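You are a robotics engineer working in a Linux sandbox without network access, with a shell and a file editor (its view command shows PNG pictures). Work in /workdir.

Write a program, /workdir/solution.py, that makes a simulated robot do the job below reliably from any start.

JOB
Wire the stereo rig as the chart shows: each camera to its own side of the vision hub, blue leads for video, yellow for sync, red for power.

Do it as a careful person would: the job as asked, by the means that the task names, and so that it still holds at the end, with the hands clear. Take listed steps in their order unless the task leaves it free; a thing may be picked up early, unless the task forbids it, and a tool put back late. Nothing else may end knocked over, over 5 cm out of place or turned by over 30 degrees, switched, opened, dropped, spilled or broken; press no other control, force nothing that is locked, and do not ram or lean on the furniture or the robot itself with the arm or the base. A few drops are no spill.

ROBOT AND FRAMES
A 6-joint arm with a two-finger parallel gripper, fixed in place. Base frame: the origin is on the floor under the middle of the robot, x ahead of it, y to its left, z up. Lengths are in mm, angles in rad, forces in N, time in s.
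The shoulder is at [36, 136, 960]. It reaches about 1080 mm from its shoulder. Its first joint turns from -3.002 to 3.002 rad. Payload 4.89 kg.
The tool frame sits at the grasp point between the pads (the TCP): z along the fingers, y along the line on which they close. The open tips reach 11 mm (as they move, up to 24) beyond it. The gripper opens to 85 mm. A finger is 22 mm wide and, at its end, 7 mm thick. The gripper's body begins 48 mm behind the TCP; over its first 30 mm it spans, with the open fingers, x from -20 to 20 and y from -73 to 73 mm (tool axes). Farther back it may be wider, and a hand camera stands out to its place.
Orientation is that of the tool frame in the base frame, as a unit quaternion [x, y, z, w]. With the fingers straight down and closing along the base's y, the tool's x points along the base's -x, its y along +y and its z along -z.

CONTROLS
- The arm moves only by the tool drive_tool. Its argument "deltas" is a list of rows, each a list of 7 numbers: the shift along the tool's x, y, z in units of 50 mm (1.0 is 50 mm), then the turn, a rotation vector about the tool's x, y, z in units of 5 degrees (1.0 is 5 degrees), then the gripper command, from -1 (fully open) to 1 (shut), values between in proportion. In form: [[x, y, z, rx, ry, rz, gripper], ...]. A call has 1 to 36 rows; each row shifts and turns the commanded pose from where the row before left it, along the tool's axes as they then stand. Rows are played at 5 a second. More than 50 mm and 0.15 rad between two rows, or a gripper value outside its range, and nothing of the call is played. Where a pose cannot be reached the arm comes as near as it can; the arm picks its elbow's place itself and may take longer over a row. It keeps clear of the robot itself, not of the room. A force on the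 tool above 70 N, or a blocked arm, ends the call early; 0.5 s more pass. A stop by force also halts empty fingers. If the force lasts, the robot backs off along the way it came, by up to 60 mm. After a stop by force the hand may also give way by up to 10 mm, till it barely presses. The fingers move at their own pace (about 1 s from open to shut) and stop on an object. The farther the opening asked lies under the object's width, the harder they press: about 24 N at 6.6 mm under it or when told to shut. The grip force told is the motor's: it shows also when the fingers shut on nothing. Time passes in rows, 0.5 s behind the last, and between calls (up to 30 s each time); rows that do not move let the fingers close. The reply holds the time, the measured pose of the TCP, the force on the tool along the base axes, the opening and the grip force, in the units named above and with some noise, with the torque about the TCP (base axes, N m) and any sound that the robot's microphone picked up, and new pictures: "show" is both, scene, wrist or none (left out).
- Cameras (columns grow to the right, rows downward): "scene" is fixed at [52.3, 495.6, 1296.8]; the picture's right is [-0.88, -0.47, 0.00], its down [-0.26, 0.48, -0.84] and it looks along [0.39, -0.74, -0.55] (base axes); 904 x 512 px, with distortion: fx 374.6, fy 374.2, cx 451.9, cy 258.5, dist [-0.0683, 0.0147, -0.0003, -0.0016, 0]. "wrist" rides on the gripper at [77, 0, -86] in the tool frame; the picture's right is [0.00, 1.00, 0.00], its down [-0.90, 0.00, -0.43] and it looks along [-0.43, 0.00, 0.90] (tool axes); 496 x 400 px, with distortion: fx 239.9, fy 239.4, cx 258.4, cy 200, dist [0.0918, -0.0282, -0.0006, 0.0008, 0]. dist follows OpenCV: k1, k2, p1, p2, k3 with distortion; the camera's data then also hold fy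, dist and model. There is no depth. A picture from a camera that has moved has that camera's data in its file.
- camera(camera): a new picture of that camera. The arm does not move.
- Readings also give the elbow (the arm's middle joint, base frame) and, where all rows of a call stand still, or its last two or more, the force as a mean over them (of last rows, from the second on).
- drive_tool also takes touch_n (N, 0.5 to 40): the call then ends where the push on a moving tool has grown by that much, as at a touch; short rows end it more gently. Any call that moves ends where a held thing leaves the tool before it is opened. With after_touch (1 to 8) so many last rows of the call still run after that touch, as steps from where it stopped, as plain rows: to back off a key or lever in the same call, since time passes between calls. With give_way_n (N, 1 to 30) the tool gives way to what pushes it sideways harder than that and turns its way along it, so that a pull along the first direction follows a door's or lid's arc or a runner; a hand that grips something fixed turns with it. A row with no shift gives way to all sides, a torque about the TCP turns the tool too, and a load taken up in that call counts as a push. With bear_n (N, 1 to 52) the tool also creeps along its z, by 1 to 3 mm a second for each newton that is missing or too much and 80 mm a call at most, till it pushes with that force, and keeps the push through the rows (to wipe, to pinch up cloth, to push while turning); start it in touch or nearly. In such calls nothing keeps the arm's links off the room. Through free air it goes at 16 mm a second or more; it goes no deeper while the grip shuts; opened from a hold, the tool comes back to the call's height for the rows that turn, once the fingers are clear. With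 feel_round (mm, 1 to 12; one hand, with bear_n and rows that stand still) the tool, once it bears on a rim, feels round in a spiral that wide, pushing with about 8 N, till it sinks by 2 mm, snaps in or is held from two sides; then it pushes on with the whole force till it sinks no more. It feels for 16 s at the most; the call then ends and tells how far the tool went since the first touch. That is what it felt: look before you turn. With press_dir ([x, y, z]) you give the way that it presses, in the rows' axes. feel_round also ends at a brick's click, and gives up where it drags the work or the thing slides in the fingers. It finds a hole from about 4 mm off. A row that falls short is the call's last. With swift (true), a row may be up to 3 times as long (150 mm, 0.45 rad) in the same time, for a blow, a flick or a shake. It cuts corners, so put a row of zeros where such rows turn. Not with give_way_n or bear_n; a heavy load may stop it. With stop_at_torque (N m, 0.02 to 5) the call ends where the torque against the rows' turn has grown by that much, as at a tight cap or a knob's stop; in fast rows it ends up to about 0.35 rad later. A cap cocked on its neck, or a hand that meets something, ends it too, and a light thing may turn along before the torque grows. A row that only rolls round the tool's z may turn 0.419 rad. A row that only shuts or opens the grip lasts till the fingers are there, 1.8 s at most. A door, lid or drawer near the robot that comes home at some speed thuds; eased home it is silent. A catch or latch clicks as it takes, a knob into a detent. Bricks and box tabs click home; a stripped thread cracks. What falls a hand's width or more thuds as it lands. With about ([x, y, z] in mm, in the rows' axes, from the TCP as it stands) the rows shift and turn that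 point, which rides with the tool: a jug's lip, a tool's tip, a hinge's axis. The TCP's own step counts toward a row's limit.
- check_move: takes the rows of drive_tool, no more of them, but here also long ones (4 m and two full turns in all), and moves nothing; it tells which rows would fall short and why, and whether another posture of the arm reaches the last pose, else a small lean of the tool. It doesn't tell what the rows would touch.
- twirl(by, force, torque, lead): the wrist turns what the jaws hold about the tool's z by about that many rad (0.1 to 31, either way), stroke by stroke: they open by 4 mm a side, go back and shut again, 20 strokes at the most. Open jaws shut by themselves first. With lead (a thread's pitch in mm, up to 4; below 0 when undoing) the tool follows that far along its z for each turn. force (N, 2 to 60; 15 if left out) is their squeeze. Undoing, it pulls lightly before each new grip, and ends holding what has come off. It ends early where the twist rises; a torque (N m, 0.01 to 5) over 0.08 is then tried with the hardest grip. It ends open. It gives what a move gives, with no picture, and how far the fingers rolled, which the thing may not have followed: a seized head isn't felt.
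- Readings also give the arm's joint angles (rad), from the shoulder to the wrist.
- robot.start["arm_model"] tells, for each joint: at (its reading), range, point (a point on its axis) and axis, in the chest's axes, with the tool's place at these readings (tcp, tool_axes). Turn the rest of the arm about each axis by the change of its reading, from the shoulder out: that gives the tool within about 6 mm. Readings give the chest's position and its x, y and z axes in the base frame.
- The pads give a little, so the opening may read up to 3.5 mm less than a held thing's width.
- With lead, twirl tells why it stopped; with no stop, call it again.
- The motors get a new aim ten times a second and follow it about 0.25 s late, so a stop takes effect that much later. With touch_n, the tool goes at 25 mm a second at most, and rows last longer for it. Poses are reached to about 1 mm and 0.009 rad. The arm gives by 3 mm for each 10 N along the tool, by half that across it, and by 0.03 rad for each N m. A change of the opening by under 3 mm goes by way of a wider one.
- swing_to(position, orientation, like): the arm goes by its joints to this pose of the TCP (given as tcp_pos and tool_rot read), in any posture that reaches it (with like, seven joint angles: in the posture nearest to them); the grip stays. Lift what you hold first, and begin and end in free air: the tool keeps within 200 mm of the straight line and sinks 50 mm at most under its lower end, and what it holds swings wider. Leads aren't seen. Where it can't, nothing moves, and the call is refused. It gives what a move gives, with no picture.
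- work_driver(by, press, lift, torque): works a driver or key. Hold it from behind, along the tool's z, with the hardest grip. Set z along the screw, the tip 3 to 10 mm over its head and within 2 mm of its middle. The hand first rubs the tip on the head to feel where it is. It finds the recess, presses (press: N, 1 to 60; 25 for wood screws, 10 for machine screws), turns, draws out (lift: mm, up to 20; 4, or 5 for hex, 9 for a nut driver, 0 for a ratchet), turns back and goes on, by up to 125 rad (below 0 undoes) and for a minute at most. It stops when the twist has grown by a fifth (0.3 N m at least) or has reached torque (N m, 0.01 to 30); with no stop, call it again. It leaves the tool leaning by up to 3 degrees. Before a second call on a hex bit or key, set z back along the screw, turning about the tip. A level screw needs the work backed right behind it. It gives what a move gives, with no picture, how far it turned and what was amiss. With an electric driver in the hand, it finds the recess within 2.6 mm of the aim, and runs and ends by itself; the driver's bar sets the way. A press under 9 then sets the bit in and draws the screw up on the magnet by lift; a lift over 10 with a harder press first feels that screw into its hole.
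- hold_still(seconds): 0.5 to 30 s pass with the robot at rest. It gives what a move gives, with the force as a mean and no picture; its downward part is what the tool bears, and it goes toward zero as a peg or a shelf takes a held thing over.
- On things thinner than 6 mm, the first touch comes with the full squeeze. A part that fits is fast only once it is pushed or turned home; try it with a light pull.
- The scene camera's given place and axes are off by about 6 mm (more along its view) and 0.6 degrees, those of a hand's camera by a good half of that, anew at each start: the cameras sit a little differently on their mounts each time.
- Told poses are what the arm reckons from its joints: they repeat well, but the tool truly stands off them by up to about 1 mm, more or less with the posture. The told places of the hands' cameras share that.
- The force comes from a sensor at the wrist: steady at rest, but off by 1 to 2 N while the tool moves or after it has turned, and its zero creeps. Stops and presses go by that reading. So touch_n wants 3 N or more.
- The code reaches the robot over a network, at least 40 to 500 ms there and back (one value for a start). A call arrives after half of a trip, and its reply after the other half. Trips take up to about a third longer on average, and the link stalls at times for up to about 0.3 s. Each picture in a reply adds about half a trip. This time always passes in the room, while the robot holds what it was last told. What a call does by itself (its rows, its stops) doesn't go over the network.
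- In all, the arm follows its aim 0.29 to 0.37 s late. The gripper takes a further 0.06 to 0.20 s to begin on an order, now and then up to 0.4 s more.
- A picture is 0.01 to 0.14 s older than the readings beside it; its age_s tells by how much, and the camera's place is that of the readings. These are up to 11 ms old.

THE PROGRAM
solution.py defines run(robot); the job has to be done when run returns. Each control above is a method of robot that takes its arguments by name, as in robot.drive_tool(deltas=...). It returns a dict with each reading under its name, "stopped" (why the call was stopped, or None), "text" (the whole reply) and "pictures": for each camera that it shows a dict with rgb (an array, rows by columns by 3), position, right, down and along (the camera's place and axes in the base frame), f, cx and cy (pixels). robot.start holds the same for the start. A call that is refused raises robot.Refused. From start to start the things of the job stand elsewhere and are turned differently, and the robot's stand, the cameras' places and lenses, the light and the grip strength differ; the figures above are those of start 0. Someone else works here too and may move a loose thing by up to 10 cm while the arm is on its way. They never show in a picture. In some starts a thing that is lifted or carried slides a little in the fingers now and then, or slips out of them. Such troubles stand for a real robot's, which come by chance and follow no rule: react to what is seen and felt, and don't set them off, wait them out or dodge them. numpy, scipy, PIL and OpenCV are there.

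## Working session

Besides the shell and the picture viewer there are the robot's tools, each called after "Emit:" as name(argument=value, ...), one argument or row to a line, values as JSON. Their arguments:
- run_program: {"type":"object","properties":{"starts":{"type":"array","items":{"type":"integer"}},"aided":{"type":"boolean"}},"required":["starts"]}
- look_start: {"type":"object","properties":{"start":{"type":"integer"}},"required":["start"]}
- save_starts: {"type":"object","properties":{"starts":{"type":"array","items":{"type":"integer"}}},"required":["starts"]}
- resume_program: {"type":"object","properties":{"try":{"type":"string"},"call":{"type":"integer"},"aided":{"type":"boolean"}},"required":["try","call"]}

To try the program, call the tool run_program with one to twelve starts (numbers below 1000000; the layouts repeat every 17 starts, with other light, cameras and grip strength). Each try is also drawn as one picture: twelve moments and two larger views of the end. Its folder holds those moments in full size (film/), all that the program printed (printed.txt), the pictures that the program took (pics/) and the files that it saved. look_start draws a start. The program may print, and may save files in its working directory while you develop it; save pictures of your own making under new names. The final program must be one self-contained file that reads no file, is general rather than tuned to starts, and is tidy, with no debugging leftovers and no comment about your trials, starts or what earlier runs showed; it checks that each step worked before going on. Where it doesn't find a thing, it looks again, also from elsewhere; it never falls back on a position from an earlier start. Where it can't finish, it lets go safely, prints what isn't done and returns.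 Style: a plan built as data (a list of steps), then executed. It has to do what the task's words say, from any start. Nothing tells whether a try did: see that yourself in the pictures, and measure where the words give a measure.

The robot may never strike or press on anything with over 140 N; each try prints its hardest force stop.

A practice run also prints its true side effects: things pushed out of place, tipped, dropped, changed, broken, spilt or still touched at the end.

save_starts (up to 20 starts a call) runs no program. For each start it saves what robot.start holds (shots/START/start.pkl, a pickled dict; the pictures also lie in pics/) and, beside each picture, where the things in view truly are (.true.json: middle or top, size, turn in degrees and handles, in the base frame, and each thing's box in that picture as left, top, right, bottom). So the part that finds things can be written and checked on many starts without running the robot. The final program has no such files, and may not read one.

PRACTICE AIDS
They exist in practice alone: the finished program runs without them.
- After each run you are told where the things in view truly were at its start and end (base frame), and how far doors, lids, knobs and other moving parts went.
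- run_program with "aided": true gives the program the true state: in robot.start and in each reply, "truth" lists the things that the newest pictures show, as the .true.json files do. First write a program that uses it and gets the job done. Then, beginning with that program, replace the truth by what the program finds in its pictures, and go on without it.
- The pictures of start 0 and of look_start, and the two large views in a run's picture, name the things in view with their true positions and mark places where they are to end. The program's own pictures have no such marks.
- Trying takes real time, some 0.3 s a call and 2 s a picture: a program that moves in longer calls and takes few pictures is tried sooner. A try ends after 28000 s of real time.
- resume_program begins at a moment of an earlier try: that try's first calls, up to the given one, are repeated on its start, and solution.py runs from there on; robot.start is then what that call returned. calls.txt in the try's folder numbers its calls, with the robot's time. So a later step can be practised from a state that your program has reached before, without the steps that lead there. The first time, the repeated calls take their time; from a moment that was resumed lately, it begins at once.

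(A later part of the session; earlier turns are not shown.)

```bash
cd /workdir && sed -n 1,420p solution.py
```

```text
"""Wire the stereo rig: six leads, twelve plugs, each pushed in till it clicks.

Lengths are in mm, angles in rad, places in the base frame unless said otherwise.
"""
from collections import defaultdict
from dataclasses import dataclass

import cv2
import numpy as np
from scipy import ndimage, sparse
from scipy.optimize import least_squares
from scipy.sparse.csgraph import dijkstra
from scipy.spatial.transform import Rotation

# ---------------------------------------------------------------- the parts

COLOURS = ("blue", "yellow", "red")
SIDES = ("left", "right")
LINKS = [(side, colour) for side in SIDES for colour in COLOURS]
BENCH_HEIGHT = 740.0            # nominal; measured before anything is gripped
SOCKET_HEIGHT = 40.8            # above the bench
SQUARE = 14.0                   # half the side of a socket's coloured square
BODY, BOOT, RADIUS = 26.8, 11.2, 7.5
PIN = {"blue": 13.0, "yellow": 14.0, "red": 10.0}
WIDTH = {"blue": 16.0, "yellow": 15.0, "red": 15.0}
CABLE = 310.0                   # from boot to boot, along the cable

# Each box: half width, depth, height, and its sockets as (side, colour, offset to the left).
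BOXES = {
    "hub": (116.0, 75.0, 76.0, [("left", "blue", 90), ("left", "yellow", 55), ("left", "red", 20),
                                ("right", "red", -20), ("right", "yellow", -55), ("right", "blue", -90)]),
    "left camera": (56.0, 60.0, 76.0, [("left", "red", 35), ("left", "yellow", 0), ("left", "blue", -35)]),
    "right camera": (56.0, 60.0, 76.0, [("right", "blue", 35), ("right", "yellow", 0), ("right", "red", -35)]),
}
CAMERA_OFFSET = {"left camera": 235.0, "right camera": -235.0}    # roughly, from the hub's middle
UP, FLAT = np.array([0.0, 0.0, 1.0]), np.array([1.0, 1.0, 0.0])


class Trouble(Exception):
    """A step did not work out."""


# ---------------------------------------------------------------- geometry

def heading(yaw):
    return np.array([np.cos(yaw), np.sin(yaw), 0.0])


def bearing(vector):
    return float(np.arctan2(vector[1], vector[0]))


def wrap(angle):
    return (angle + np.pi) % (2 * np.pi) - np.pi


def turn(vector):
    return Rotation.from_rotvec(vector).as_matrix()


def frame(yaw, pitch=0.0, roll=0.0):
    """Axes whose x points along yaw, raised by pitch."""
    return Rotation.from_euler("ZYX", [yaw, -pitch, roll]).as_matrix()


def tool_axes(yaw, tilt=0.0, roll=0.0):
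    """Fingers down and tilted towards yaw, with the hand camera behind them."""
    return frame(yaw, 0.0, roll) @ frame(0.0, tilt) @ np.diag([-1.0, 1.0, -1.0])


def length(vector):
    return np.linalg.norm(vector, axis=-1)


def arc_lengths(course):
    return np.r_[0, np.cumsum(length(np.diff(course, axis=0)))]


def prism(outline, half_width):
    """Corners of a (y, z) outline drawn out along x."""
    return np.array([(x, y, z) for y, z in outline for x in (-half_width, half_width)], float)


def finger_tip(gap):
    """How far the finger tips reach beyond the TCP at this opening."""
    return np.sqrt(57.5 ** 2 - (gap / 2 - 5.7) ** 2) - 33.4


def gripper_parts(gap):
    """The gripper as convex parts in the tool frame."""
    h, tip = gap / 2, finger_tip(gap)
    knuckle = (60 + 0.1 * gap, -63 - 0.28 * gap)
    finger = [
        prism([(h, tip), (h + 7.5, tip), (h + 8.5, tip - 38), (h, tip - 38)], 11.0),
        prism([(h + 8, tip - 16), (h + 15, tip - 26), (h + 16, tip - 50), (h + 1, tip - 50)], 11.0),
        prism([(h + 8, tip - 38), (h + 30, tip - 45), (h + 30, tip - 57), (h + 8, tip - 51)], 12.0),
        prism([(h + 30, tip - 46), (knuckle[0] + 4, knuckle[1] + 3), (knuckle[0] - 8, knuckle[1] - 7),
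               (h + 20, tip - 55)], 12.0),
        prism([(h + 2, tip - 39), (h + 14, tip - 40), (20, -80), (7, -78)], 19.5),
    ]
    return finger + [part * [1, -1, 1] for part in finger]


def hand_points(gap, between=(0.2, 0.4, 0.6, 0.8)):
    """Points all over the outside of the hand, its camera and the wrist, in the tool frame."""
    parts = gripper_parts(gap) + [
        prism([(-45, -72), (45, -72), (45, -200), (-45, -200)], 42.0),
        prism([(-22, -76), (22, -76), (22, -122), (-22, -122)], 24.0) + [85, 0, 0],
    ]
    points = []
    for corners in parts:
        first, second = np.triu_indices(len(corners), 1)
        points += [corners] + [corners[first] * (1 - t) + corners[second] * t for t in between]
    return np.vstack(points)


def plug_parts(colour):
    """Body and boot as convex parts. The origin is the middle of the body's front, x is along the pin."""
    angles = np.linspace(0, 2 * np.pi, 20, endpoint=False)

    def ring(x, radius):
        return np.c_[np.full(len(angles), x), radius * np.cos(angles), radius * np.sin(angles)]

    if colour == "blue":            # a block with bevelled edges
        half = np.array([BODY, WIDTH[colour] - 0.2, 2 * RADIUS + 0.3]) / 2
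        body = np.vstack([CUBE * (half - 1.1 * (1 - axis)) for axis in np.eye(3)]) - [BODY / 2, 0, 0]
    else:
        body = np.vstack([ring(0, RADIUS - 0.07), ring(-BODY, RADIUS - 0.07)])
    return [body, np.vstack([ring(-BODY, 4.6), ring(-BODY - BOOT - 2, 2.5)])]


CUBE = prism([(-1, -1), (-1, 1), (1, -1), (1, 1)], 1)
PLUG_PARTS = {colour: plug_parts(colour) for colour in COLOURS}


@dataclass(eq=False)
class Box:
    """The hub or a camera. Its origin is the middle of its row of sockets; x points into it."""
    name: str
    origin: np.ndarray
    yaw: float

    @property
    def axes(self):
        return frame(self.yaw)

    @property
    def layout(self):
        return BOXES[self.name][3]

    def at(self, offset):
        return self.origin + offset * heading(self.yaw + np.pi / 2)

    def bounds(self):
        half, depth, height, _ = BOXES[self.name]
        return np.array([0, -half, -SOCKET_HEIGHT]), np.array([depth, half, height - SOCKET_HEIGHT])

    def corners(self):
        low, high = self.bounds()
        return self.origin + ((low + high) / 2 + CUBE * (high - low) / 2) @ self.axes.T

    def distance(self, points):
        """Signed distance to the housing and to the screwed-down tabs at its ends."""
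        local = (points - self.origin) @ self.axes
        low, high = self.bounds()
        tabs = low + [5, -22, 0], np.array([high[0] - 5, high[1] + 22, low[2] + 5])
        beyond = [np.maximum(start - local, local - stop) for start, stop in ((low, high), tabs)]
        return np.minimum(*(length(np.maximum(by, 0)) + np.minimum(by.max(axis=-1), 0) for by in beyond))


@dataclass(eq=False)
class Socket:
    box: Box
    side: str
    colour: str
    offset: float
    filled: bool = False

    @property
    def mouth(self):
        return self.box.at(self.offset)

    def seated_plug(self):
        return Plug(self.colour, self.mouth, self.box.axes, self)

    def __str__(self):
        owner = f"hub's {self.side}" if self.box.name == "hub" else f"{self.box.name}'s"
        return f"the {owner} {self.colour} socket"


@dataclass(eq=False)
class Plug:
    colour: str
    front: np.ndarray
    axes: np.ndarray
    socket: Socket = None

    @property
    def yaw(self):
        return bearing(self.axes[:, 0])

    @property
    def pitch(self):
        return float(np.arcsin(self.axes[2, 0]))

    def behind(self, distance):
        return self.front - distance * self.axes[:, 0]

    @property
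    def middle(self):
        return self.behind(BODY / 2)

    @property
    def tail(self):
        return self.behind(BODY + BOOT)

    def parts(self):
        return [self.front + part @ self.axes.T for part in PLUG_PARTS[self.colour]]

    def footprint(self):
        body = [(x, y, 0) for x in np.arange(-BODY, 1, 2) for y in np.linspace(-RADIUS, RADIUS, 9)]
        pin = [(x, y, 0) for x in np.arange(2, PIN[self.colour] + 1, 2) for y in (-3, 0, 3)]
        return self.front + np.array(body + pin) @ self.axes.T

    def moved(self, change):
        """Shifted and turned about its middle, in its own axes."""
        axes = self.axes @ turn(change[3:])
        return Plug(self.colour, self.middle + self.axes @ change[:3] + axes[:, 0] * BODY / 2, axes, self.socket)

    def seen_from(self, origin, axes):
        return Plug(self.colour, (self.front - origin) @ axes, axes.T @ self.axes)

    def carried_by(self, origin, axes):
        return Plug(self.colour, origin + axes @ self.front, axes @ self.axes)


# ---------------------------------------------------------------- pictures

class View:
    """A picture with its camera, and how much each pixel looks blue, yellow or red."""

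    def __init__(self, picture, mount=np.zeros(6)):
        self.told = (np.array(picture["position"], float),
                     np.array([picture["right"], picture["down"], picture["along"]], float).T)
        self.remount(mount)
        self.focal = np.array([picture["f"], picture.get("fy", picture["f"])])
        self.centre = np.array([picture["cx"], picture["cy"]])
        self.dist = np.array(picture.get("dist", np.zeros(5)), float)
        self.rgb = np.asarray(picture["rgb"], np.float32)
        self.size = np.array(self.rgb.shape[1::-1])
        self.hidden = np.zeros(self.rgb.shape[:2], np.float32)
        red, green, blue = self.rgb.transpose(2, 0, 1)
        self.chroma = {"blue": blue - red, "yellow": green - blue, "red": red - green}
        brightness = self.rgb.max(axis=2) + 15
        halfway = {"blue": 0.19, "yellow": 0.30, "red": 0.31}
        self.soft = {colour: np.clip(0.5 + (self.chroma[colour] / brightness - halfway[colour]) / 0.22, 0, 1)
                     for colour in COLOURS}

    def remount(self, mount):
        """Correct the told camera pose by a shift and a turn in the camera's own axes."""
        self.position = self.told[0] + self.told[1] @ mount[:3]
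        self.axes = self.told[1] @ turn(mount[3:])

    def project(self, points):
        local = (points - self.position) @ self.axes
        depth = np.maximum(local[..., 2], 1e-3)
        x, y = local[..., 0] / depth, local[..., 1] / depth
        shrink = 1 / np.maximum(1, np.hypot(x, y) / 1.8)     # the lens model folds back far outside the picture
        x, y = x * shrink, y * shrink
        r2 = x * x + y * y
        k1, k2, p1, p2, k3 = self.dist
        radial = 1 + r2 * (k1 + r2 * (k2 + r2 * k3))
        return np.stack([x * radial + 2 * p1 * x * y + p2 * (r2 + 2 * x * x),
                         y * radial + p1 * (r2 + 2 * y * y) + 2 * p2 * x * y], -1) * self.focal + self.centre

    def on_level(self, pixels, height):
        """Where the rays of these pixels meet a level plane."""
        plain = (np.reshape(pixels, (-1, 1, 2)) - self.centre) / self.focal
        plain = cv2.undistortPoints(plain, np.eye(3), self.dist).reshape(-1, 2)
        rays = np.c_[plain, np.ones(len(plain))] @ self.axes.T
        return self.position + rays * (height - self.position[2]) / np.minimum(rays[:, 2:], -1e-3)

    def sampler(self, points):
        """A function that reads an image at a 2-D array of points."""
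        pixels = self.project(points).astype(np.float32)
        return lambda image, outside=0.0: cv2.remap(image, pixels, None, cv2.INTER_LINEAR, borderValue=outside)

    def outline(self, parts, margin):
        """Mask of convex parts, grown by so many pixels."""
        mask = np.zeros(self.hidden.shape, np.uint8)
        for part in parts:
            hull = cv2.convexHull(np.round(self.project(part)).astype(np.int32))
            cv2.fillConvexPoly(mask, hull, 1)
            if margin:
                cv2.polylines(mask, [hull], True, 1, 2 * margin)
        return mask.astype(np.float32)

    def hide(self, parts, margin):
        self.hidden = np.maximum(self.hidden, self.outline(parts, margin))


def match_box(view, name, height, near, reach, yaws):
    """The box's pose that best explains a row of coloured squares, and a score up to 1."""
    layout = BOXES[name][3]
    offsets = np.array([offset for _, _, offset in layout], float)
    yellow = cv2.morphologyEx((view.soft["yellow"] > 0.5).astype(np.uint8), cv2.MORPH_OPEN, np.ones((3, 3)))
    blobs = cv2.connectedComponentsWithStats(yellow)[3][1:]
    anchors = view.on_level(blobs, height) if len(blobs) else np.zeros((0, 3))
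    poses = [(anchor - offset * heading(yaw + np.pi / 2), yaw)
             for anchor in anchors[length(anchors[:, :2] - near[:2]) < reach]
             for _, colour, offset in layout if colour == "yellow" for yaw in yaws(anchor)]
    if not poses:
        return None, 0.0
    origins = np.array([origin for origin, _ in poses])[:, None]
    lefts = np.array([heading(yaw + np.pi / 2) for _, yaw in poses])[:, None]

    def mean_at(image, offset, spots):
        spots = np.array(spots, float)
        return view.sampler(origins + lefts * (offset + spots[:, :1]) + UP * spots[:, 1:])(image).mean(axis=1)

    inside = [(y, z) for y in (-10, 0, 10) for z in (-10, 0, 10) if y or z]
    outside = [(y, z) for y in (-8, 8) for z in (-22, 22)]
    scores = np.array([mean_at(view.soft[colour], offset, inside) - mean_at(view.soft[colour], offset, outside)
                       for (_, colour, _), offset in zip(layout, offsets)])
    scores = 0.7 * scores.mean(axis=0) + 0.3 * scores.min(axis=0)
    best = int(np.argmax(scores))
    return Box(name, *poses[best]), float(scores[best])


def match_hub(view, height):
    """The hub, anywhere within reach and roughly facing the robot."""
    return match_box(view, "hub", height, np.zeros(3), 1120.0,
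                     lambda anchor: bearing(anchor) + np.radians(np.arange(-45, 46, 1.5)))


def square_pixel(view, socket):
    """The pixel at the middle of a socket's coloured square, or None if that isn't seen whole."""
    sight = socket.mouth - view.position
    if sight @ heading(socket.box.yaw) < 0.45 * length(sight):
        return None
    step = 0.5
    across, up = np.meshgrid(*[np.arange(-28, 28.1, step)] * 2)
    points = socket.mouth + across[..., None] * socket.box.axes[:, 1] + up[..., None] * UP
    read = view.sampler(points)
    labels, _ = ndimage.label(ndimage.binary_opening(read(view.soft[socket.colour]) > 0.4, iterations=3))
    central = labels[(np.abs(across) < SQUARE) & (np.abs(up) < SQUARE) & (labels > 0)]
    if not len(central):
        return None
    blob = labels == np.bincount(central).argmax()
    whole = ndimage.binary_fill_holes(blob)
    around = ndimage.binary_dilation(whole, iterations=5)
    chroma = read(view.chroma[socket.colour])
    weight = np.clip((chroma / np.median(chroma[blob]) - 0.25) / 0.5, 0, 1) * around
    weight[ndimage.binary_erosion(whole, iterations=6)] = 1
    rim = (np.abs(across) > 27) | (np.abs(up) > 27)
    area = weight.sum() * step ** 2 / (2 * SQUARE) ** 2
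    if not 0.85 < area < 1.15 or (whole & rim).any() or read(view.hidden, 1.0)[around].max() > 0.5:
        return None
    return view.project(np.tensordot(weight, points, 2) / weight.sum())


def adjust_rig(boxes, sightings):
    """Fit the boxes' poses and the hand camera's mounting to the squares seen. Gives (mounting, error)."""
    first = np.r_[np.zeros(6), boxes[0].origin[2], np.ravel([(*box.origin[:2], box.yaw) for box in boxes])]
    spread = np.r_[[3.0] * 3, [0.006] * 3, 20.0, [30.0, 30.0, 0.2] * len(boxes)]

    def misfit(values):
        for box, (x, y, yaw) in zip(boxes, values[7:].reshape(-1, 3)):
            box.origin, box.yaw = np.array([x, y, values[6]]), yaw
        errors = []
        for view, sockets, pixels in sightings:
            view.remount(values[:6])
            errors.append((view.project(np.array([socket.mouth for socket in sockets])) - pixels).ravel())
        return np.concatenate([0.4 * (values - first) / spread] + errors)

    values = least_squares(misfit, first, x_scale=spread, loss="soft_l1", f_scale=0.7).x
    return values[:6], float(np.median(np.abs(misfit(values)[len(first):])))


# ---------------------------------------------------------------- plugs and leads in the pictures

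def outline_distance(view, parts, pixels):
    """Signed distance, in pixels, to the outline of convex parts."""
    distances = []
    for part in parts:
        corners = view.project(part)
        hull = corners[cv2.convexHull(corners.astype(np.float32), returnPoints=False).ravel()]
        edges = np.roll(hull, -1, axis=0) - hull
        normals = np.c_[edges[:, 1], -edges[:, 0]] / np.maximum(length(edges), 1e-9)[:, None]
        distances.append((pixels @ normals.T - (hull * normals).sum(axis=1)).max(axis=1))
    return np.min(distances, axis=0)


def edge_evidence(plug, views, blur):
    """For each view, the pixels in plain sight along the body's outline, and how much they have its colour."""
    evidence, body = [], plug.parts()[:1]
    for view in views:
        corners = view.project(body[0])
        low = np.maximum(corners.min(axis=0) - 8, 0).astype(int)
        high = np.minimum(corners.max(axis=0) + 9, view.size).astype(int)
        if (high <= low).any():
            continue
        pixels = np.mgrid[low[0]:high[0], low[1]:high[1]].reshape(2, -1).T
        keep = np.abs(outline_distance(view, body, pixels)) < 1.5 + 3 * blur
        pixels = pixels[keep & (view.hidden[pixels[:, 1], pixels[:, 0]] < 0.5)]
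        own = view.soft[plug.colour][pixels[:, 1], pixels[:, 0]]
        others = sum(view.soft[colour][pixels[:, 1], pixels[:, 0]] for colour in COLOURS) - own
        evidence.append((view, pixels[others < 0.3], own[others < 0.3]))
    return evidence if sum(len(own) for _, _, own in evidence) >= 40 else []


def lacking_colour(plug, evidence, blur):
    """For each pixel of the evidence, how much more of the plug's colour it ought to have."""
    parts = plug.parts()
    return np.concatenate([0.5 - 0.5 * np.tanh(outline_distance(view, parts, pixels) / blur) - own
                           for view, pixels, own in evidence])


def fit_plug(plug, views, spread, rounds=(1.6, 0.6)):
    """Fit a plug's outline to the pictures. Gives the plug and the share of its outline that is off.
```

Emit:
run_program(
  starts=[200,201,202,203,204,205,206,207,208,209,210,211],
  aided=false,
)

```text
start 200: the program ran to its end; ended at 605 s after 242 calls; force stops 0; side effects: none; picture: runs/023_start200/film.png
truly, at the start (base frame, mm): yellow sync lead middle [613.0, 176.0, 743.0]; yellow sync plug middle [612.0, 6.0, 747.0], turned 180.0 degrees; yellow sync plug middle [614.0, 347.0, 747.0], turned 0.0 degrees; red power lead middle [679.0, 247.0, 743.0]; red power plug middle [676.0, 79.0, 747.0], turned 179.0 degrees; red power plug middle [681.0, 415.0, 747.0], turned -1.0 degrees; blue video lead middle [727.0, 135.0, 743.0]; blue video plug middle [750.0, -33.0, 747.0], turned -172.0 degrees; blue video plug middle [704.0, 304.0, 747.0], turned 8.0 degrees; blue video lead middle [719.0, -293.0, 744.0]; blue video plug middle [761.0, -129.0, 747.0], turned -14.0 degrees; blue video plug middle [676.0, -458.0, 747.0], turned 166.0 degrees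; yellow sync lead middle [666.0, -203.0, 743.0]; yellow sync plug middle [661.0, -33.0, 747.0], turned 2.0 degrees; yellow sync plug middle [670.0, -374.0, 747.0], turned -178.0 degrees; red power lead middle [735.0, -237.0, 743.0]
truly, at the end (base frame, mm): yellow sync lead middle [683.0, 98.0, 764.0]; yellow sync plug middle [768.0, 5.0, 780.0], turned -90.0 degrees; yellow sync plug middle [768.0, 185.0, 780.0], turned -90.0 degrees; red power lead middle [702.0, 95.0, 765.0]; red power plug middle [765.0, -29.0, 779.0], turned -91.0 degrees; red power plug middle [766.0, 220.0, 780.0], turned -90.0 degrees; blue video lead middle [673.0, 97.0, 762.0]; blue video plug middle [767.0, 40.0, 780.0], turned -90.0 degrees; blue video plug middle [767.0, 151.0, 780.0], turned -90.0 degrees; blue video lead middle [678.0, -207.0, 771.0]; blue video plug middle [768.0, -140.0, 780.0], turned 90.0 degrees; blue video plug middle [767.0, -250.0, 779.0], turned 90.0 degrees; yellow sync lead middle [682.0, -191.0, 769.0]; yellow sync plug middle [768.0, -105.0, 780.0], turned -90.0 degrees; yellow sync plug middle [768.0, -285.0, 780.0], turned -90.0 degrees; red power lead middle [704.0, -195.0, 768.0]
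Setback (connect the right camera's blue lead): seen from close by, the plug is not clear.
All six leads are plugged in.

start 201: the program ran to its end; ended at 547 s after 221 calls; force stops 0; side effects: none; picture: runs/023_start201/film.png
truly, at the start (base frame, mm): yellow sync lead middle [536.0, 210.0, 743.0]; yellow sync plug middle [532.0, 39.0, 747.0], turned 179.0 degrees; yellow sync plug middle [539.0, 380.0, 747.0], turned -1.0 degrees; red power lead middle [685.0, 259.0, 743.0]; red power plug middle [685.0, 92.0, 747.0], turned 179.0 degrees; red power plug middle [683.0, 426.0, 747.0], turned -1.0 degrees; blue video lead middle [639.0, 155.0, 743.0]; blue video plug middle [621.0, -15.0, 747.0], turned 171.0 degrees; blue video plug middle [664.0, 324.0, 747.0], turned -14.0 degrees; blue video lead middle [548.0, -274.0, 743.0]; blue video plug middle [525.0, -105.0, 747.0], turned 8.0 degrees; blue video plug middle [571.0, -442.0, 747.0], turned -172.0 degrees; yellow sync lead middle [703.0, -184.0, 743.0]; yellow sync plug middle [716.0, -14.0, 747.0], turned -4.0 degrees; yellow sync plug middle [690.0, -354.0, 748.0], turned 175.0 degrees; red power lead middle [682.0, -292.0, 743.0]
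truly, at the end (base frame, mm): yellow sync lead middle [632.0, 98.0, 768.0]; yellow sync plug middle [718.0, 5.0, 780.0], turned -90.0 degrees; yellow sync plug middle [718.0, 185.0, 780.0], turned -90.0 degrees; red power lead middle [653.0, 94.0, 767.0]; red power plug middle [716.0, -30.0, 780.0], turned -90.0 degrees; red power plug middle [716.0, 220.0, 780.0], turned -90.0 degrees; blue video lead middle [623.0, 97.0, 762.0]; blue video plug middle [717.0, 40.0, 780.0], turned -90.0 degrees; blue video plug middle [718.0, 150.0, 780.0], turned -90.0 degrees; blue video lead middle [623.0, -186.0, 767.0]; blue video plug middle [717.0, -140.0, 780.0], turned -90.0 degrees; blue video plug middle [717.0, -250.0, 780.0], turned -90.0 degrees; yellow sync lead middle [633.0, -191.0, 765.0]; yellow sync plug middle [718.0, -105.0, 780.0], turned -90.0 degrees; yellow sync plug middle [718.0, -285.0, 780.0], turned -90.0 degrees; red power lead middle [653.0, -195.0, 767.0]
All six leads are plugged in.

start 202: the program ran to its end; ended at 624 s after 260 calls; force stops 0; side effects: none; picture: runs/023_start202/film.png
truly, at the start (base frame, mm): yellow sync lead middle [676.0, 312.0, 743.0]; yellow sync plug middle [678.0, 142.0, 747.0], turned -179.0 degrees; yellow sync plug middle [674.0, 483.0, 747.0], turned 1.0 degrees; red power lead middle [846.0, 397.0, 743.0]; red power plug middle [847.0, 229.0, 747.0], turned -179.0 degrees; red power plug middle [844.0, 565.0, 747.0], turned 1.0 degrees; blue video lead middle [775.0, 350.0, 743.0]; blue video plug middle [800.0, 182.0, 747.0], turned -171.0 degrees; blue video plug middle [749.0, 518.0, 747.0], turned 9.0 degrees; blue video lead middle [816.0, -97.0, 743.0]; blue video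 plug middle [839.0, 72.0, 747.0], turned -4.0 degrees; blue video plug middle [816.0, -268.0, 747.0], turned 176.0 degrees; yellow sync lead middle [807.0, -13.0, 746.0]; yellow sync plug middle [867.0, 144.0, 747.0], turned -16.0 degrees; yellow sync plug middle [769.0, -182.0, 747.0], turned 163.0 degrees; red power lead middle [856.0, -194.0, 743.0]
truly, at the end (base frame, mm): yellow sync lead middle [783.0, 248.0, 763.0]; yellow sync plug middle [868.0, 155.0, 780.0], turned -90.0 degrees; yellow sync plug middle [868.0, 335.0, 780.0], turned -90.0 degrees; red power lead middle [801.0, 245.0, 766.0]; red power plug middle [866.0, 121.0, 780.0], turned -91.0 degrees; red power plug middle [866.0, 370.0, 780.0], turned -90.0 degrees; blue video lead middle [772.0, 247.0, 762.0]; blue video plug middle [867.0, 190.0, 780.0], turned -90.0 degrees; blue video plug middle [867.0, 300.0, 780.0], turned -90.0 degrees; blue video lead middle [781.0, -50.0, 761.0]; blue video plug middle [867.0, 10.0, 781.0], turned -89.0 degrees; blue video plug middle [868.0, -100.0, 780.0], turned -90.0 degrees; yellow sync lead middle [787.0, -43.0, 761.0]; yellow sync plug middle [868.0, 45.0, 780.0], turned -90.0 degrees; yellow sync plug middle [868.0, -135.0, 780.0], turned -90.0 degrees; red power lead middle [806.0, -44.0, 772.0]
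All six leads are plugged in.

start 203: the program ran to its end; ended at 588 s after 219 calls; force stops 0; side effects: none; picture: runs/023_start203/film.png
truly, at the start (base frame, mm): yellow sync lead middle [688.0, 395.0, 743.0]; yellow sync plug middle [672.0, 225.0, 747.0], turned 175.0 degrees; yellow sync plug middle [704.0, 565.0, 747.0], turned -5.0 degrees; red power lead middle [855.0, 456.0, 743.0]; red power plug middle [866.0, 287.0, 747.0], turned 180.0 degrees; red power plug middle [867.0, 624.0, 747.0], turned 0.0 degrees; blue video lead middle [858.0, 282.0, 743.0]; blue video plug middle [850.0, 113.0, 747.0], turned 178.0 degrees; blue video plug middle [864.0, 452.0, 747.0], turned -2.0 degrees; blue video lead middle [692.0, -115.0, 744.0]; blue video plug middle [680.0, 50.0, 748.0], turned 1.0 degrees; blue video plug middle [681.0, -290.0, 747.0], turned -180.0 degrees; yellow sync lead middle [755.0, -39.0, 743.0]; yellow sync plug middle [759.0, 131.0, 747.0], turned -1.0 degrees; yellow sync plug middle [751.0, -210.0, 747.0], turned 179.0 degrees; red power lead middle [703.0, 42.0, 743.0]
truly, at the end (base frame, mm): yellow sync lead middle [781.0, 298.0, 771.0]; yellow sync plug middle [868.0, 205.0, 780.0], turned -90.0 degrees; yellow sync plug middle [868.0, 385.0, 780.0], turned -90.0 degrees; red power lead middle [800.0, 293.0, 770.0]; red power plug middle [866.0, 170.0, 780.0], turned -90.0 degrees; red power plug middle [865.0, 420.0, 780.0], turned -89.0 degrees; blue video lead middle [774.0, 299.0, 759.0]; blue video plug middle [867.0, 240.0, 780.0], turned -90.0 degrees; blue video plug middle [867.0, 350.0, 780.0], turned -90.0 degrees; blue video lead middle [775.0, 5.0, 765.0]; blue video plug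 middle [867.0, 61.0, 780.0], turned -90.0 degrees; blue video plug middle [868.0, -50.0, 780.0], turned -90.0 degrees; yellow sync lead middle [784.0, 9.0, 762.0]; yellow sync plug middle [868.0, 95.0, 780.0], turned -90.0 degrees; yellow sync plug middle [868.0, -85.0, 780.0], turned -90.0 degrees; red power lead middle [802.0, 5.0, 773.0]
All six leads are plugged in.

start 204: the program ran to its end; ended at 1228 s after 447 calls; force stops 0; side effects: none; picture: runs/023_start204/film.png
truly, at the start (base frame, mm): yellow sync lead middle [563.0, 327.0, 743.0]; yellow sync plug middle [559.0, 156.0, 747.0], turned 179.0 degrees; yellow sync plug middle [567.0, 497.0, 747.0], turned -1.0 degrees; red power lead middle [633.0, 286.0, 743.0]; red power plug middle [629.0, 118.0, 747.0], turned 179.0 degrees; red power plug middle [637.0, 455.0, 747.0], turned -1.0 degrees; blue video lead middle [698.0, 366.0, 743.0]; blue video plug middle [748.0, 204.0, 747.0], turned -163.0 degrees; blue video plug middle [647.0, 528.0, 747.0], turned 17.0 degrees; blue video lead middle [638.0, -195.0, 743.0]; blue video plug middle [608.0, -28.0, 747.0], turned 10.0 degrees; blue video plug middle [668.0, -363.0, 747.0], turned -170.0 degrees; yellow sync lead middle [755.0, -163.0, 743.0]; yellow sync plug middle [752.0, 8.0, 747.0], turned 1.0 degrees; yellow sync plug middle [758.0, -333.0, 747.0], turned -179.0 degrees; red power lead middle [735.0, -45.0, 743.0]
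truly, at the end (base frame, mm): yellow sync lead middle [689.0, 249.0, 779.0]; yellow sync plug middle [768.0, 155.0, 780.0], turned -90.0 degrees; yellow sync plug middle [768.0, 335.0, 780.0], turned -90.0 degrees; red power lead middle [702.0, 244.0, 769.0]; red power plug middle [766.0, 120.0, 780.0], turned -90.0 degrees; red power plug middle [766.0, 370.0, 780.0], turned -90.0 degrees; blue video lead middle [677.0, 248.0, 772.0]; blue video plug middle [767.0, 190.0, 780.0], turned -89.0 degrees; blue video plug middle [767.0, 300.0, 780.0], turned 90.0 degrees; blue video lead middle [675.0, -37.0, 762.0]; blue video plug middle [767.0, 10.0, 780.0], turned -90.0 degrees; blue video plug middle [768.0, -100.0, 780.0], turned -90.0 degrees; yellow sync lead middle [683.0, -39.0, 769.0]; yellow sync plug middle [768.0, 45.0, 780.0], turned -90.0 degrees; yellow sync plug middle [768.0, -135.0, 780.0], turned -90.0 degrees; red power lead middle [705.0, -44.0, 768.0]
Setback (connect the left camera's yellow lead): no lead was found that could be taken hold of.
Setback (connect the left camera's yellow lead): no lead was found that could be taken hold of.
Setback (connect the left camera's yellow lead): no lead was found that could be taken hold of.
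All six leads are plugged in.

start 205: the program ran to its end; ended at 552 s after 242 calls; force stops 0; side effects: none; picture: runs/023_start205/film.png
truly, at the start (base frame, mm): yellow sync lead middle [634.0, 236.0, 743.0]; yellow sync plug middle [616.0, 66.0, 747.0], turned 174.0 degrees; yellow sync plug middle [652.0, 405.0, 747.0], turned -6.0 degrees; red power lead middle [689.0, 308.0, 743.0]; red power plug middle [699.0, 140.0, 747.0], turned -177.0 degrees; red power plug middle [679.0, 476.0, 747.0], turned 3.0 degrees; blue video lead middle [781.0, 216.0, 743.0]; blue video plug middle [774.0, 46.0, 747.0], turned 174.0 degrees; blue video plug middle [810.0, 384.0, 747.0], turned -6.0 degrees; blue video lead middle [630.0, -177.0, 743.0]; blue video plug middle [612.0, -8.0, 747.0], turned 6.0 degrees; blue video plug middle [647.0, -346.0, 747.0], turned -174.0 degrees; yellow sync lead middle [694.0, -149.0, 743.0]; yellow sync plug middle [695.0, 21.0, 747.0], turned 0.0 degrees; yellow sync plug middle [693.0, -320.0, 747.0], turned 180.0 degrees; red power lead middle [790.0, -47.0, 743.0]
truly, at the end (base frame, mm): yellow sync lead middle [731.0, 197.0, 772.0]; yellow sync plug middle [818.0, 105.0, 780.0], turned -90.0 degrees; yellow sync plug middle [818.0, 285.0, 780.0], turned -90.0 degrees; red power lead middle [751.0, 194.0, 772.0]; red power plug middle [816.0, 70.0, 780.0], turned -90.0 degrees; red power plug middle [816.0, 320.0, 780.0], turned -90.0 degrees; blue video lead middle [723.0, 192.0, 761.0]; blue video plug middle [818.0, 140.0, 780.0], turned -90.0 degrees; blue video plug middle [818.0, 250.0, 780.0], turned -90.0 degrees; blue video lead middle [724.0, -84.0, 765.0]; blue video plug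 middle [817.0, -40.0, 780.0], turned -90.0 degrees; blue video plug middle [818.0, -150.0, 780.0], turned -90.0 degrees; yellow sync lead middle [733.0, -91.0, 765.0]; yellow sync plug middle [818.0, -5.0, 780.0], turned -90.0 degrees; yellow sync plug middle [818.0, -185.0, 780.0], turned -91.0 degrees; red power lead middle [753.0, -95.0, 768.0]
All six leads are plugged in.

start 206: the program ran to its end; ended at 548 s after 221 calls; force stops 0; side effects: none; picture: runs/023_start206/film.png
truly, at the start (base frame, mm): yellow sync lead middle [528.0, 173.0, 743.0]; yellow sync plug middle [529.0, 2.0, 747.0], turned -180.0 degrees; yellow sync plug middle [527.0, 343.0, 747.0], turned 0.0 degrees; red power lead middle [639.0, 50.0, 743.0]; red power plug middle [697.0, -108.0, 747.0], turned -160.0 degrees; red power plug middle [579.0, 208.0, 747.0], turned 20.0 degrees; blue video lead middle [707.0, 156.0, 743.0]; blue video plug middle [703.0, -13.0, 747.0], turned 179.0 degrees; blue video plug middle [710.0, 327.0, 747.0], turned -1.0 degrees; blue video lead middle [600.0, -194.0, 743.0]; blue video plug middle [643.0, -30.0, 747.0], turned -15.0 degrees; blue video plug middle [556.0, -358.0, 747.0], turned 165.0 degrees; yellow sync lead middle [661.0, -361.0, 745.0]; yellow sync plug middle [691.0, -193.0, 747.0], turned -11.0 degrees; yellow sync plug middle [628.0, -528.0, 747.0], turned 169.0 degrees; red power lead middle [673.0, -295.0, 743.0]
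truly, at the end (base frame, mm): yellow sync lead middle [632.0, 98.0, 768.0]; yellow sync plug middle [718.0, 5.0, 780.0], turned -90.0 degrees; yellow sync plug middle [718.0, 185.0, 780.0], turned -90.0 degrees; red power lead middle [652.0, 95.0, 767.0]; red power plug middle [716.0, -30.0, 780.0], turned -90.0 degrees; red power plug middle [716.0, 220.0, 780.0], turned -90.0 degrees; blue video lead middle [623.0, 97.0, 762.0]; blue video plug middle [717.0, 40.0, 780.0], turned -90.0 degrees; blue video plug middle [718.0, 150.0, 780.0], turned -90.0 degrees; blue video lead middle [624.0, -186.0, 767.0]; blue video plug middle [717.0, -140.0, 781.0], turned -90.0 degrees; blue video plug middle [718.0, -250.0, 780.0], turned -90.0 degrees; yellow sync lead middle [633.0, -191.0, 765.0]; yellow sync plug middle [718.0, -105.0, 780.0], turned -90.0 degrees; yellow sync plug middle [718.0, -285.0, 780.0], turned -90.0 degrees; red power lead middle [654.0, -195.0, 768.0]
All six leads are plugged in.

start 207: the program ran to its end; ended at 528 s after 218 calls; force stops 0; side effects: none; picture: runs/023_start207/film.png
truly, at the start (base frame, mm): yellow sync lead middle [678.0, 306.0, 743.0]; yellow sync plug middle [687.0, 136.0, 747.0], turned -177.0 degrees; yellow sync plug middle [669.0, 477.0, 747.0], turned 3.0 degrees; red power lead middle [751.0, 359.0, 743.0]; red power plug middle [745.0, 191.0, 747.0], turned 178.0 degrees; red power plug middle [756.0, 528.0, 747.0], turned -2.0 degrees; blue video lead middle [855.0, 372.0, 743.0]; blue video plug middle [865.0, 203.0, 747.0], turned -176.0 degrees; blue video plug middle [843.0, 542.0, 747.0], turned 4.0 degrees; blue video lead middle [685.0, -106.0, 743.0]; blue video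 plug middle [680.0, 64.0, 747.0], turned 1.0 degrees; blue video plug middle [689.0, -276.0, 747.0], turned -178.0 degrees; yellow sync lead middle [784.0, -200.0, 743.0]; yellow sync plug middle [770.0, -30.0, 747.0], turned 5.0 degrees; yellow sync plug middle [799.0, -370.0, 747.0], turned -175.0 degrees; red power lead middle [855.0, -195.0, 743.0]
truly, at the end (base frame, mm): yellow sync lead middle [782.0, 248.0, 768.0]; yellow sync plug middle [868.0, 155.0, 780.0], turned -90.0 degrees; yellow sync plug middle [868.0, 335.0, 780.0], turned -90.0 degrees; red power lead middle [803.0, 244.0, 767.0]; red power plug middle [866.0, 120.0, 780.0], turned -91.0 degrees; red power plug middle [866.0, 370.0, 780.0], turned -90.0 degrees; blue video lead middle [773.0, 247.0, 762.0]; blue video plug middle [868.0, 190.0, 780.0], turned -90.0 degrees; blue video plug middle [868.0, 300.0, 780.0], turned -90.0 degrees; blue video lead middle [774.0, -36.0, 766.0]; blue video plug middle [868.0, 10.0, 780.0], turned -90.0 degrees; blue video plug middle [867.0, -100.0, 780.0], turned -90.0 degrees; yellow sync lead middle [783.0, -40.0, 766.0]; yellow sync plug middle [868.0, 45.0, 780.0], turned -90.0 degrees; yellow sync plug middle [868.0, -135.0, 780.0], turned -90.0 degrees; red power lead middle [804.0, -45.0, 768.0]
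All six leads are plugged in.

start 208: the program ran to its end; ended at 710 s after 255 calls; force stops 0; side effects: none; picture: runs/023_start208/film.png
truly, at the start (base frame, mm): yellow sync lead middle [636.0, 294.0, 744.0]; yellow sync plug middle [637.0, 125.0, 748.0], turned 177.0 degrees; yellow sync plug middle [639.0, 462.0, 747.0], turned -2.0 degrees; red power lead middle [650.0, 217.0, 744.0]; red power plug middle [640.0, 50.0, 747.0], turned 178.0 degrees; red power plug middle [664.0, 383.0, 747.0], turned -3.0 degrees; blue video lead middle [760.0, 209.0, 743.0]; blue video plug middle [746.0, 41.0, 747.0], turned 172.0 degrees; blue video plug middle [794.0, 377.0, 747.0], turned -8.0 degrees; blue video lead middle [712.0, -235.0, 743.0]; blue video plug middle [726.0, -66.0, 747.0], turned -5.0 degrees; blue video plug middle [697.0, -405.0, 747.0], turned 175.0 degrees; yellow sync lead middle [638.0, -217.0, 743.0]; yellow sync plug middle [633.0, -47.0, 747.0], turned 1.0 degrees; yellow sync plug middle [641.0, -388.0, 747.0], turned -179.0 degrees; red power lead middle [762.0, -301.0, 743.0]
truly, at the end (base frame, mm): yellow sync lead middle [686.0, 154.0, 764.0]; yellow sync plug middle [768.0, 55.0, 780.0], turned -90.0 degrees; yellow sync plug middle [768.0, 235.0, 780.0], turned -90.0 degrees; red power lead middle [701.0, 144.0, 767.0]; red power plug middle [766.0, 21.0, 780.0], turned -91.0 degrees; red power plug middle [766.0, 270.0, 780.0], turned -89.0 degrees; blue video lead middle [672.0, 150.0, 763.0]; blue video plug middle [767.0, 90.0, 780.0], turned -90.0 degrees; blue video plug middle [767.0, 200.0, 780.0], turned -90.0 degrees; blue video lead middle [674.0, -136.0, 764.0]; blue video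 plug middle [768.0, -90.0, 780.0], turned -90.0 degrees; blue video plug middle [768.0, -200.0, 780.0], turned -90.0 degrees; yellow sync lead middle [684.0, -140.0, 763.0]; yellow sync plug middle [768.0, -55.0, 780.0], turned -90.0 degrees; yellow sync plug middle [768.0, -235.0, 780.0], turned -90.0 degrees; red power lead middle [698.0, -149.0, 762.0]
Setback (connect the left camera's blue lead): seen from close by, the plug is not clear.
Setback (connect the right camera's blue lead): seen from close by, the plug is not clear.
All six leads are plugged in.

start 209: the program ran to its end; ended at 690 s after 266 calls; force stops 0; side effects: none; picture: runs/023_start209/film.png
truly, at the start (base frame, mm): yellow sync lead middle [210.0, 798.0, 743.0]; yellow sync plug middle [350.0, 700.0, 747.0], turned -125.0 degrees; yellow sync plug middle [70.0, 895.0, 747.0], turned 55.0 degrees; red power lead middle [218.0, 640.0, 743.0]; red power plug middle [356.0, 544.0, 747.0], turned -125.0 degrees; red power plug middle [80.0, 736.0, 747.0], turned 55.0 degrees; blue video lead middle [259.0, 764.0, 744.0]; blue video plug middle [345.0, 618.0, 747.0], turned -149.0 degrees; blue video plug middle [171.0, 910.0, 747.0], turned 31.0 degrees; blue video lead middle [555.0, 312.0, 743.0]; blue video plug middle [423.0, 418.0, 747.0], turned 51.0 degrees; blue video plug middle [688.0, 205.0, 747.0], turned -129.0 degrees; yellow sync lead middle [452.0, 426.0, 743.0]; yellow sync plug middle [305.0, 513.0, 747.0], turned 57.0 degrees; yellow sync plug middle [590.0, 326.0, 747.0], turned -123.0 degrees; red power lead middle [635.0, 456.0, 743.0]
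truly, at the end (base frame, mm): yellow sync lead middle [303.0, 666.0, 764.0]; yellow sync plug middle [433.0, 653.0, 780.0], turned -46.0 degrees; yellow sync plug middle [306.0, 780.0, 780.0], turned -45.0 degrees; red power lead middle [323.0, 668.0, 772.0]; red power plug middle [457.0, 626.0, 780.0], turned -45.0 degrees; red power plug middle [280.0, 803.0, 780.0], turned -45.0 degrees; blue video lead middle [307.0, 652.0, 774.0]; blue video plug middle [408.0, 677.0, 780.0], turned 135.0 degrees; blue video plug middle [330.0, 755.0, 780.0], turned 135.0 degrees; blue video lead middle [502.0, 451.0, 765.0]; blue video plug middle [535.0, 550.0, 780.0], turned -45.0 degrees; blue video plug middle [614.0, 472.0, 780.0], turned -45.0 degrees; yellow sync lead middle [513.0, 454.0, 765.0]; yellow sync plug middle [511.0, 575.0, 780.0], turned -45.0 degrees; yellow sync plug middle [638.0, 448.0, 780.0], turned -45.0 degrees; red power lead middle [530.0, 463.0, 766.0]
All six leads are plugged in.

start 210: the program ran to its end; ended at 414 s after 190 calls; force stops 0; side effects: none; picture: runs/023_start210/film.png
truly, at the start (base frame, mm): yellow sync lead middle [280.0, 592.0, 743.0]; yellow sync plug middle [399.0, 470.0, 747.0], turned -136.0 degrees; yellow sync plug middle [161.0, 714.0, 747.0], turned 44.0 degrees; red power lead middle [315.0, 738.0, 744.0]; red power plug middle [421.0, 609.0, 748.0], turned -138.0 degrees; red power plug middle [212.0, 869.0, 747.0], turned 39.0 degrees; blue video lead middle [361.0, 693.0, 745.0]; blue video plug middle [496.0, 592.0, 747.0], turned -125.0 degrees; blue video plug middle [224.0, 791.0, 748.0], turned 58.0 degrees; blue video lead middle [597.0, 307.0, 743.0]; blue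 video plug middle [483.0, 433.0, 747.0], turned 42.0 degrees; blue video plug middle [711.0, 181.0, 747.0], turned -138.0 degrees; yellow sync lead middle [589.0, 397.0, 743.0]; yellow sync plug middle [460.0, 508.0, 747.0], turned 49.0 degrees; yellow sync plug middle [719.0, 286.0, 747.0], turned -131.0 degrees; red power lead middle [749.0, 408.0, 743.0]
truly, at the end (base frame, mm): yellow sync lead middle [413.0, 621.0, 770.0]; yellow sync plug middle [539.0, 617.0, 780.0], turned -45.0 degrees; yellow sync plug middle [412.0, 745.0, 780.0], turned -45.0 degrees; red power lead middle [429.0, 633.0, 770.0]; red power plug middle [562.0, 591.0, 781.0], turned -46.0 degrees; red power plug middle [386.0, 768.0, 780.0], turned -45.0 degrees; blue video lead middle [406.0, 617.0, 761.0]; blue video plug middle [514.0, 642.0, 780.0], turned -45.0 degrees; blue video plug middle [437.0, 720.0, 780.0], turned -45.0 degrees; blue video lead middle [608.0, 416.0, 765.0]; blue video plug middle [642.0, 514.0, 780.0], turned -45.0 degrees; blue video plug middle [719.0, 437.0, 780.0], turned -45.0 degrees; yellow sync lead middle [618.0, 419.0, 765.0]; yellow sync plug middle [617.0, 540.0, 780.0], turned -45.0 degrees; yellow sync plug middle [744.0, 412.0, 780.0], turned -45.0 degrees; red power lead middle [636.0, 429.0, 766.0]
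All six leads are plugged in.

start 211: the program ran to its end; ended at 513 s after 220 calls; force stops 0; side effects: none; picture: runs/023_start211/film.png
truly, at the start (base frame, mm): yellow sync lead middle [683.0, 275.0, 748.0]; yellow sync plug middle [715.0, 106.0, 747.0], turned -174.0 degrees; yellow sync plug middle [676.0, 442.0, 747.0], turned 8.0 degrees; red power lead middle [684.0, 212.0, 744.0]; red power plug middle [662.0, 46.0, 747.0], turned 179.0 degrees; red power plug middle [721.0, 375.0, 747.0], turned -14.0 degrees; blue video lead middle [709.0, 195.0, 743.0]; blue video plug middle [734.0, 29.0, 747.0], turned -172.0 degrees; blue video plug middle [681.0, 360.0, 747.0], turned 10.0 degrees; blue video lead middle [683.0, -245.0, 743.0]; blue video plug middle [682.0, -75.0, 747.0], turned 0.0 degrees; blue video plug middle [684.0, -415.0, 747.0], turned -180.0 degrees; yellow sync lead middle [743.0, -254.0, 743.0]; yellow sync plug middle [753.0, -84.0, 747.0], turned -3.0 degrees; yellow sync plug middle [733.0, -424.0, 747.0], turned 177.0 degrees; red power lead middle [865.0, -208.0, 743.0]
truly, at the end (base frame, mm): yellow sync lead middle [782.0, 141.0, 762.0]; yellow sync plug middle [868.0, 55.0, 780.0], turned -91.0 degrees; yellow sync plug middle [868.0, 235.0, 780.0], turned -90.0 degrees; red power lead middle [801.0, 146.0, 768.0]; red power plug middle [865.0, 21.0, 780.0], turned -92.0 degrees; red power plug middle [866.0, 270.0, 780.0], turned -90.0 degrees; blue video lead middle [773.0, 147.0, 762.0]; blue video plug middle [867.0, 90.0, 780.0], turned -90.0 degrees; blue video plug middle [868.0, 200.0, 780.0], turned -90.0 degrees; blue video lead middle [774.0, -136.0, 765.0]; blue video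 plug middle [867.0, -90.0, 780.0], turned -90.0 degrees; blue video plug middle [867.0, -200.0, 780.0], turned -90.0 degrees; yellow sync lead middle [783.0, -141.0, 764.0]; yellow sync plug middle [867.0, -55.0, 780.0], turned -90.0 degrees; yellow sync plug middle [868.0, -235.0, 780.0], turned -90.0 degrees; red power lead middle [804.0, -147.0, 766.0]
All six leads are plugged in.
```

```bash
cd /workdir; ls runs/023_start204 runs/023_start204/film; ls runs/023_start204/pics | tail -12; for s in 200 201 202 203 204 205 206 207 208 209 210 211; do echo -n "$s: "; grep -o -i -E "snap|thud|pop|click|crack" runs/023_start$s/calls.txt | sort | uniq -c | tr '\n' ' '; echo; done; head -5 runs/023_start204/calls.txt
```

```text
runs/023_start204:
calls.txt
film
film.png
pics
printed.txt
solution.py

runs/023_start204/film:
00_0s.png
01_39s.png
02_93s.png
03_139s.png
04_206s.png
05_286s.png
06_448s.png
07_620s.png
08_766s.png
09_896s.png
10_1105s.png
11_1228s.png
487_wrist.json
487_wrist.png
488_wrist.json
488_wrist.png
489_wrist.json
489_wrist.png
501_wrist.json
501_wrist.png
502_wrist.json
502_wrist.png
503_wrist.json
503_wrist.png
200: 
201: 
202: 
203: 
204: 
205: 
206: 
207: 
208: 
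209: 
210: 
211: 
1 2.1 s drive_tool
2 5.1 s drive_tool
3 7.6 s drive_tool
4 10.3 s drive_tool
5 13.1 s drive_tool
```

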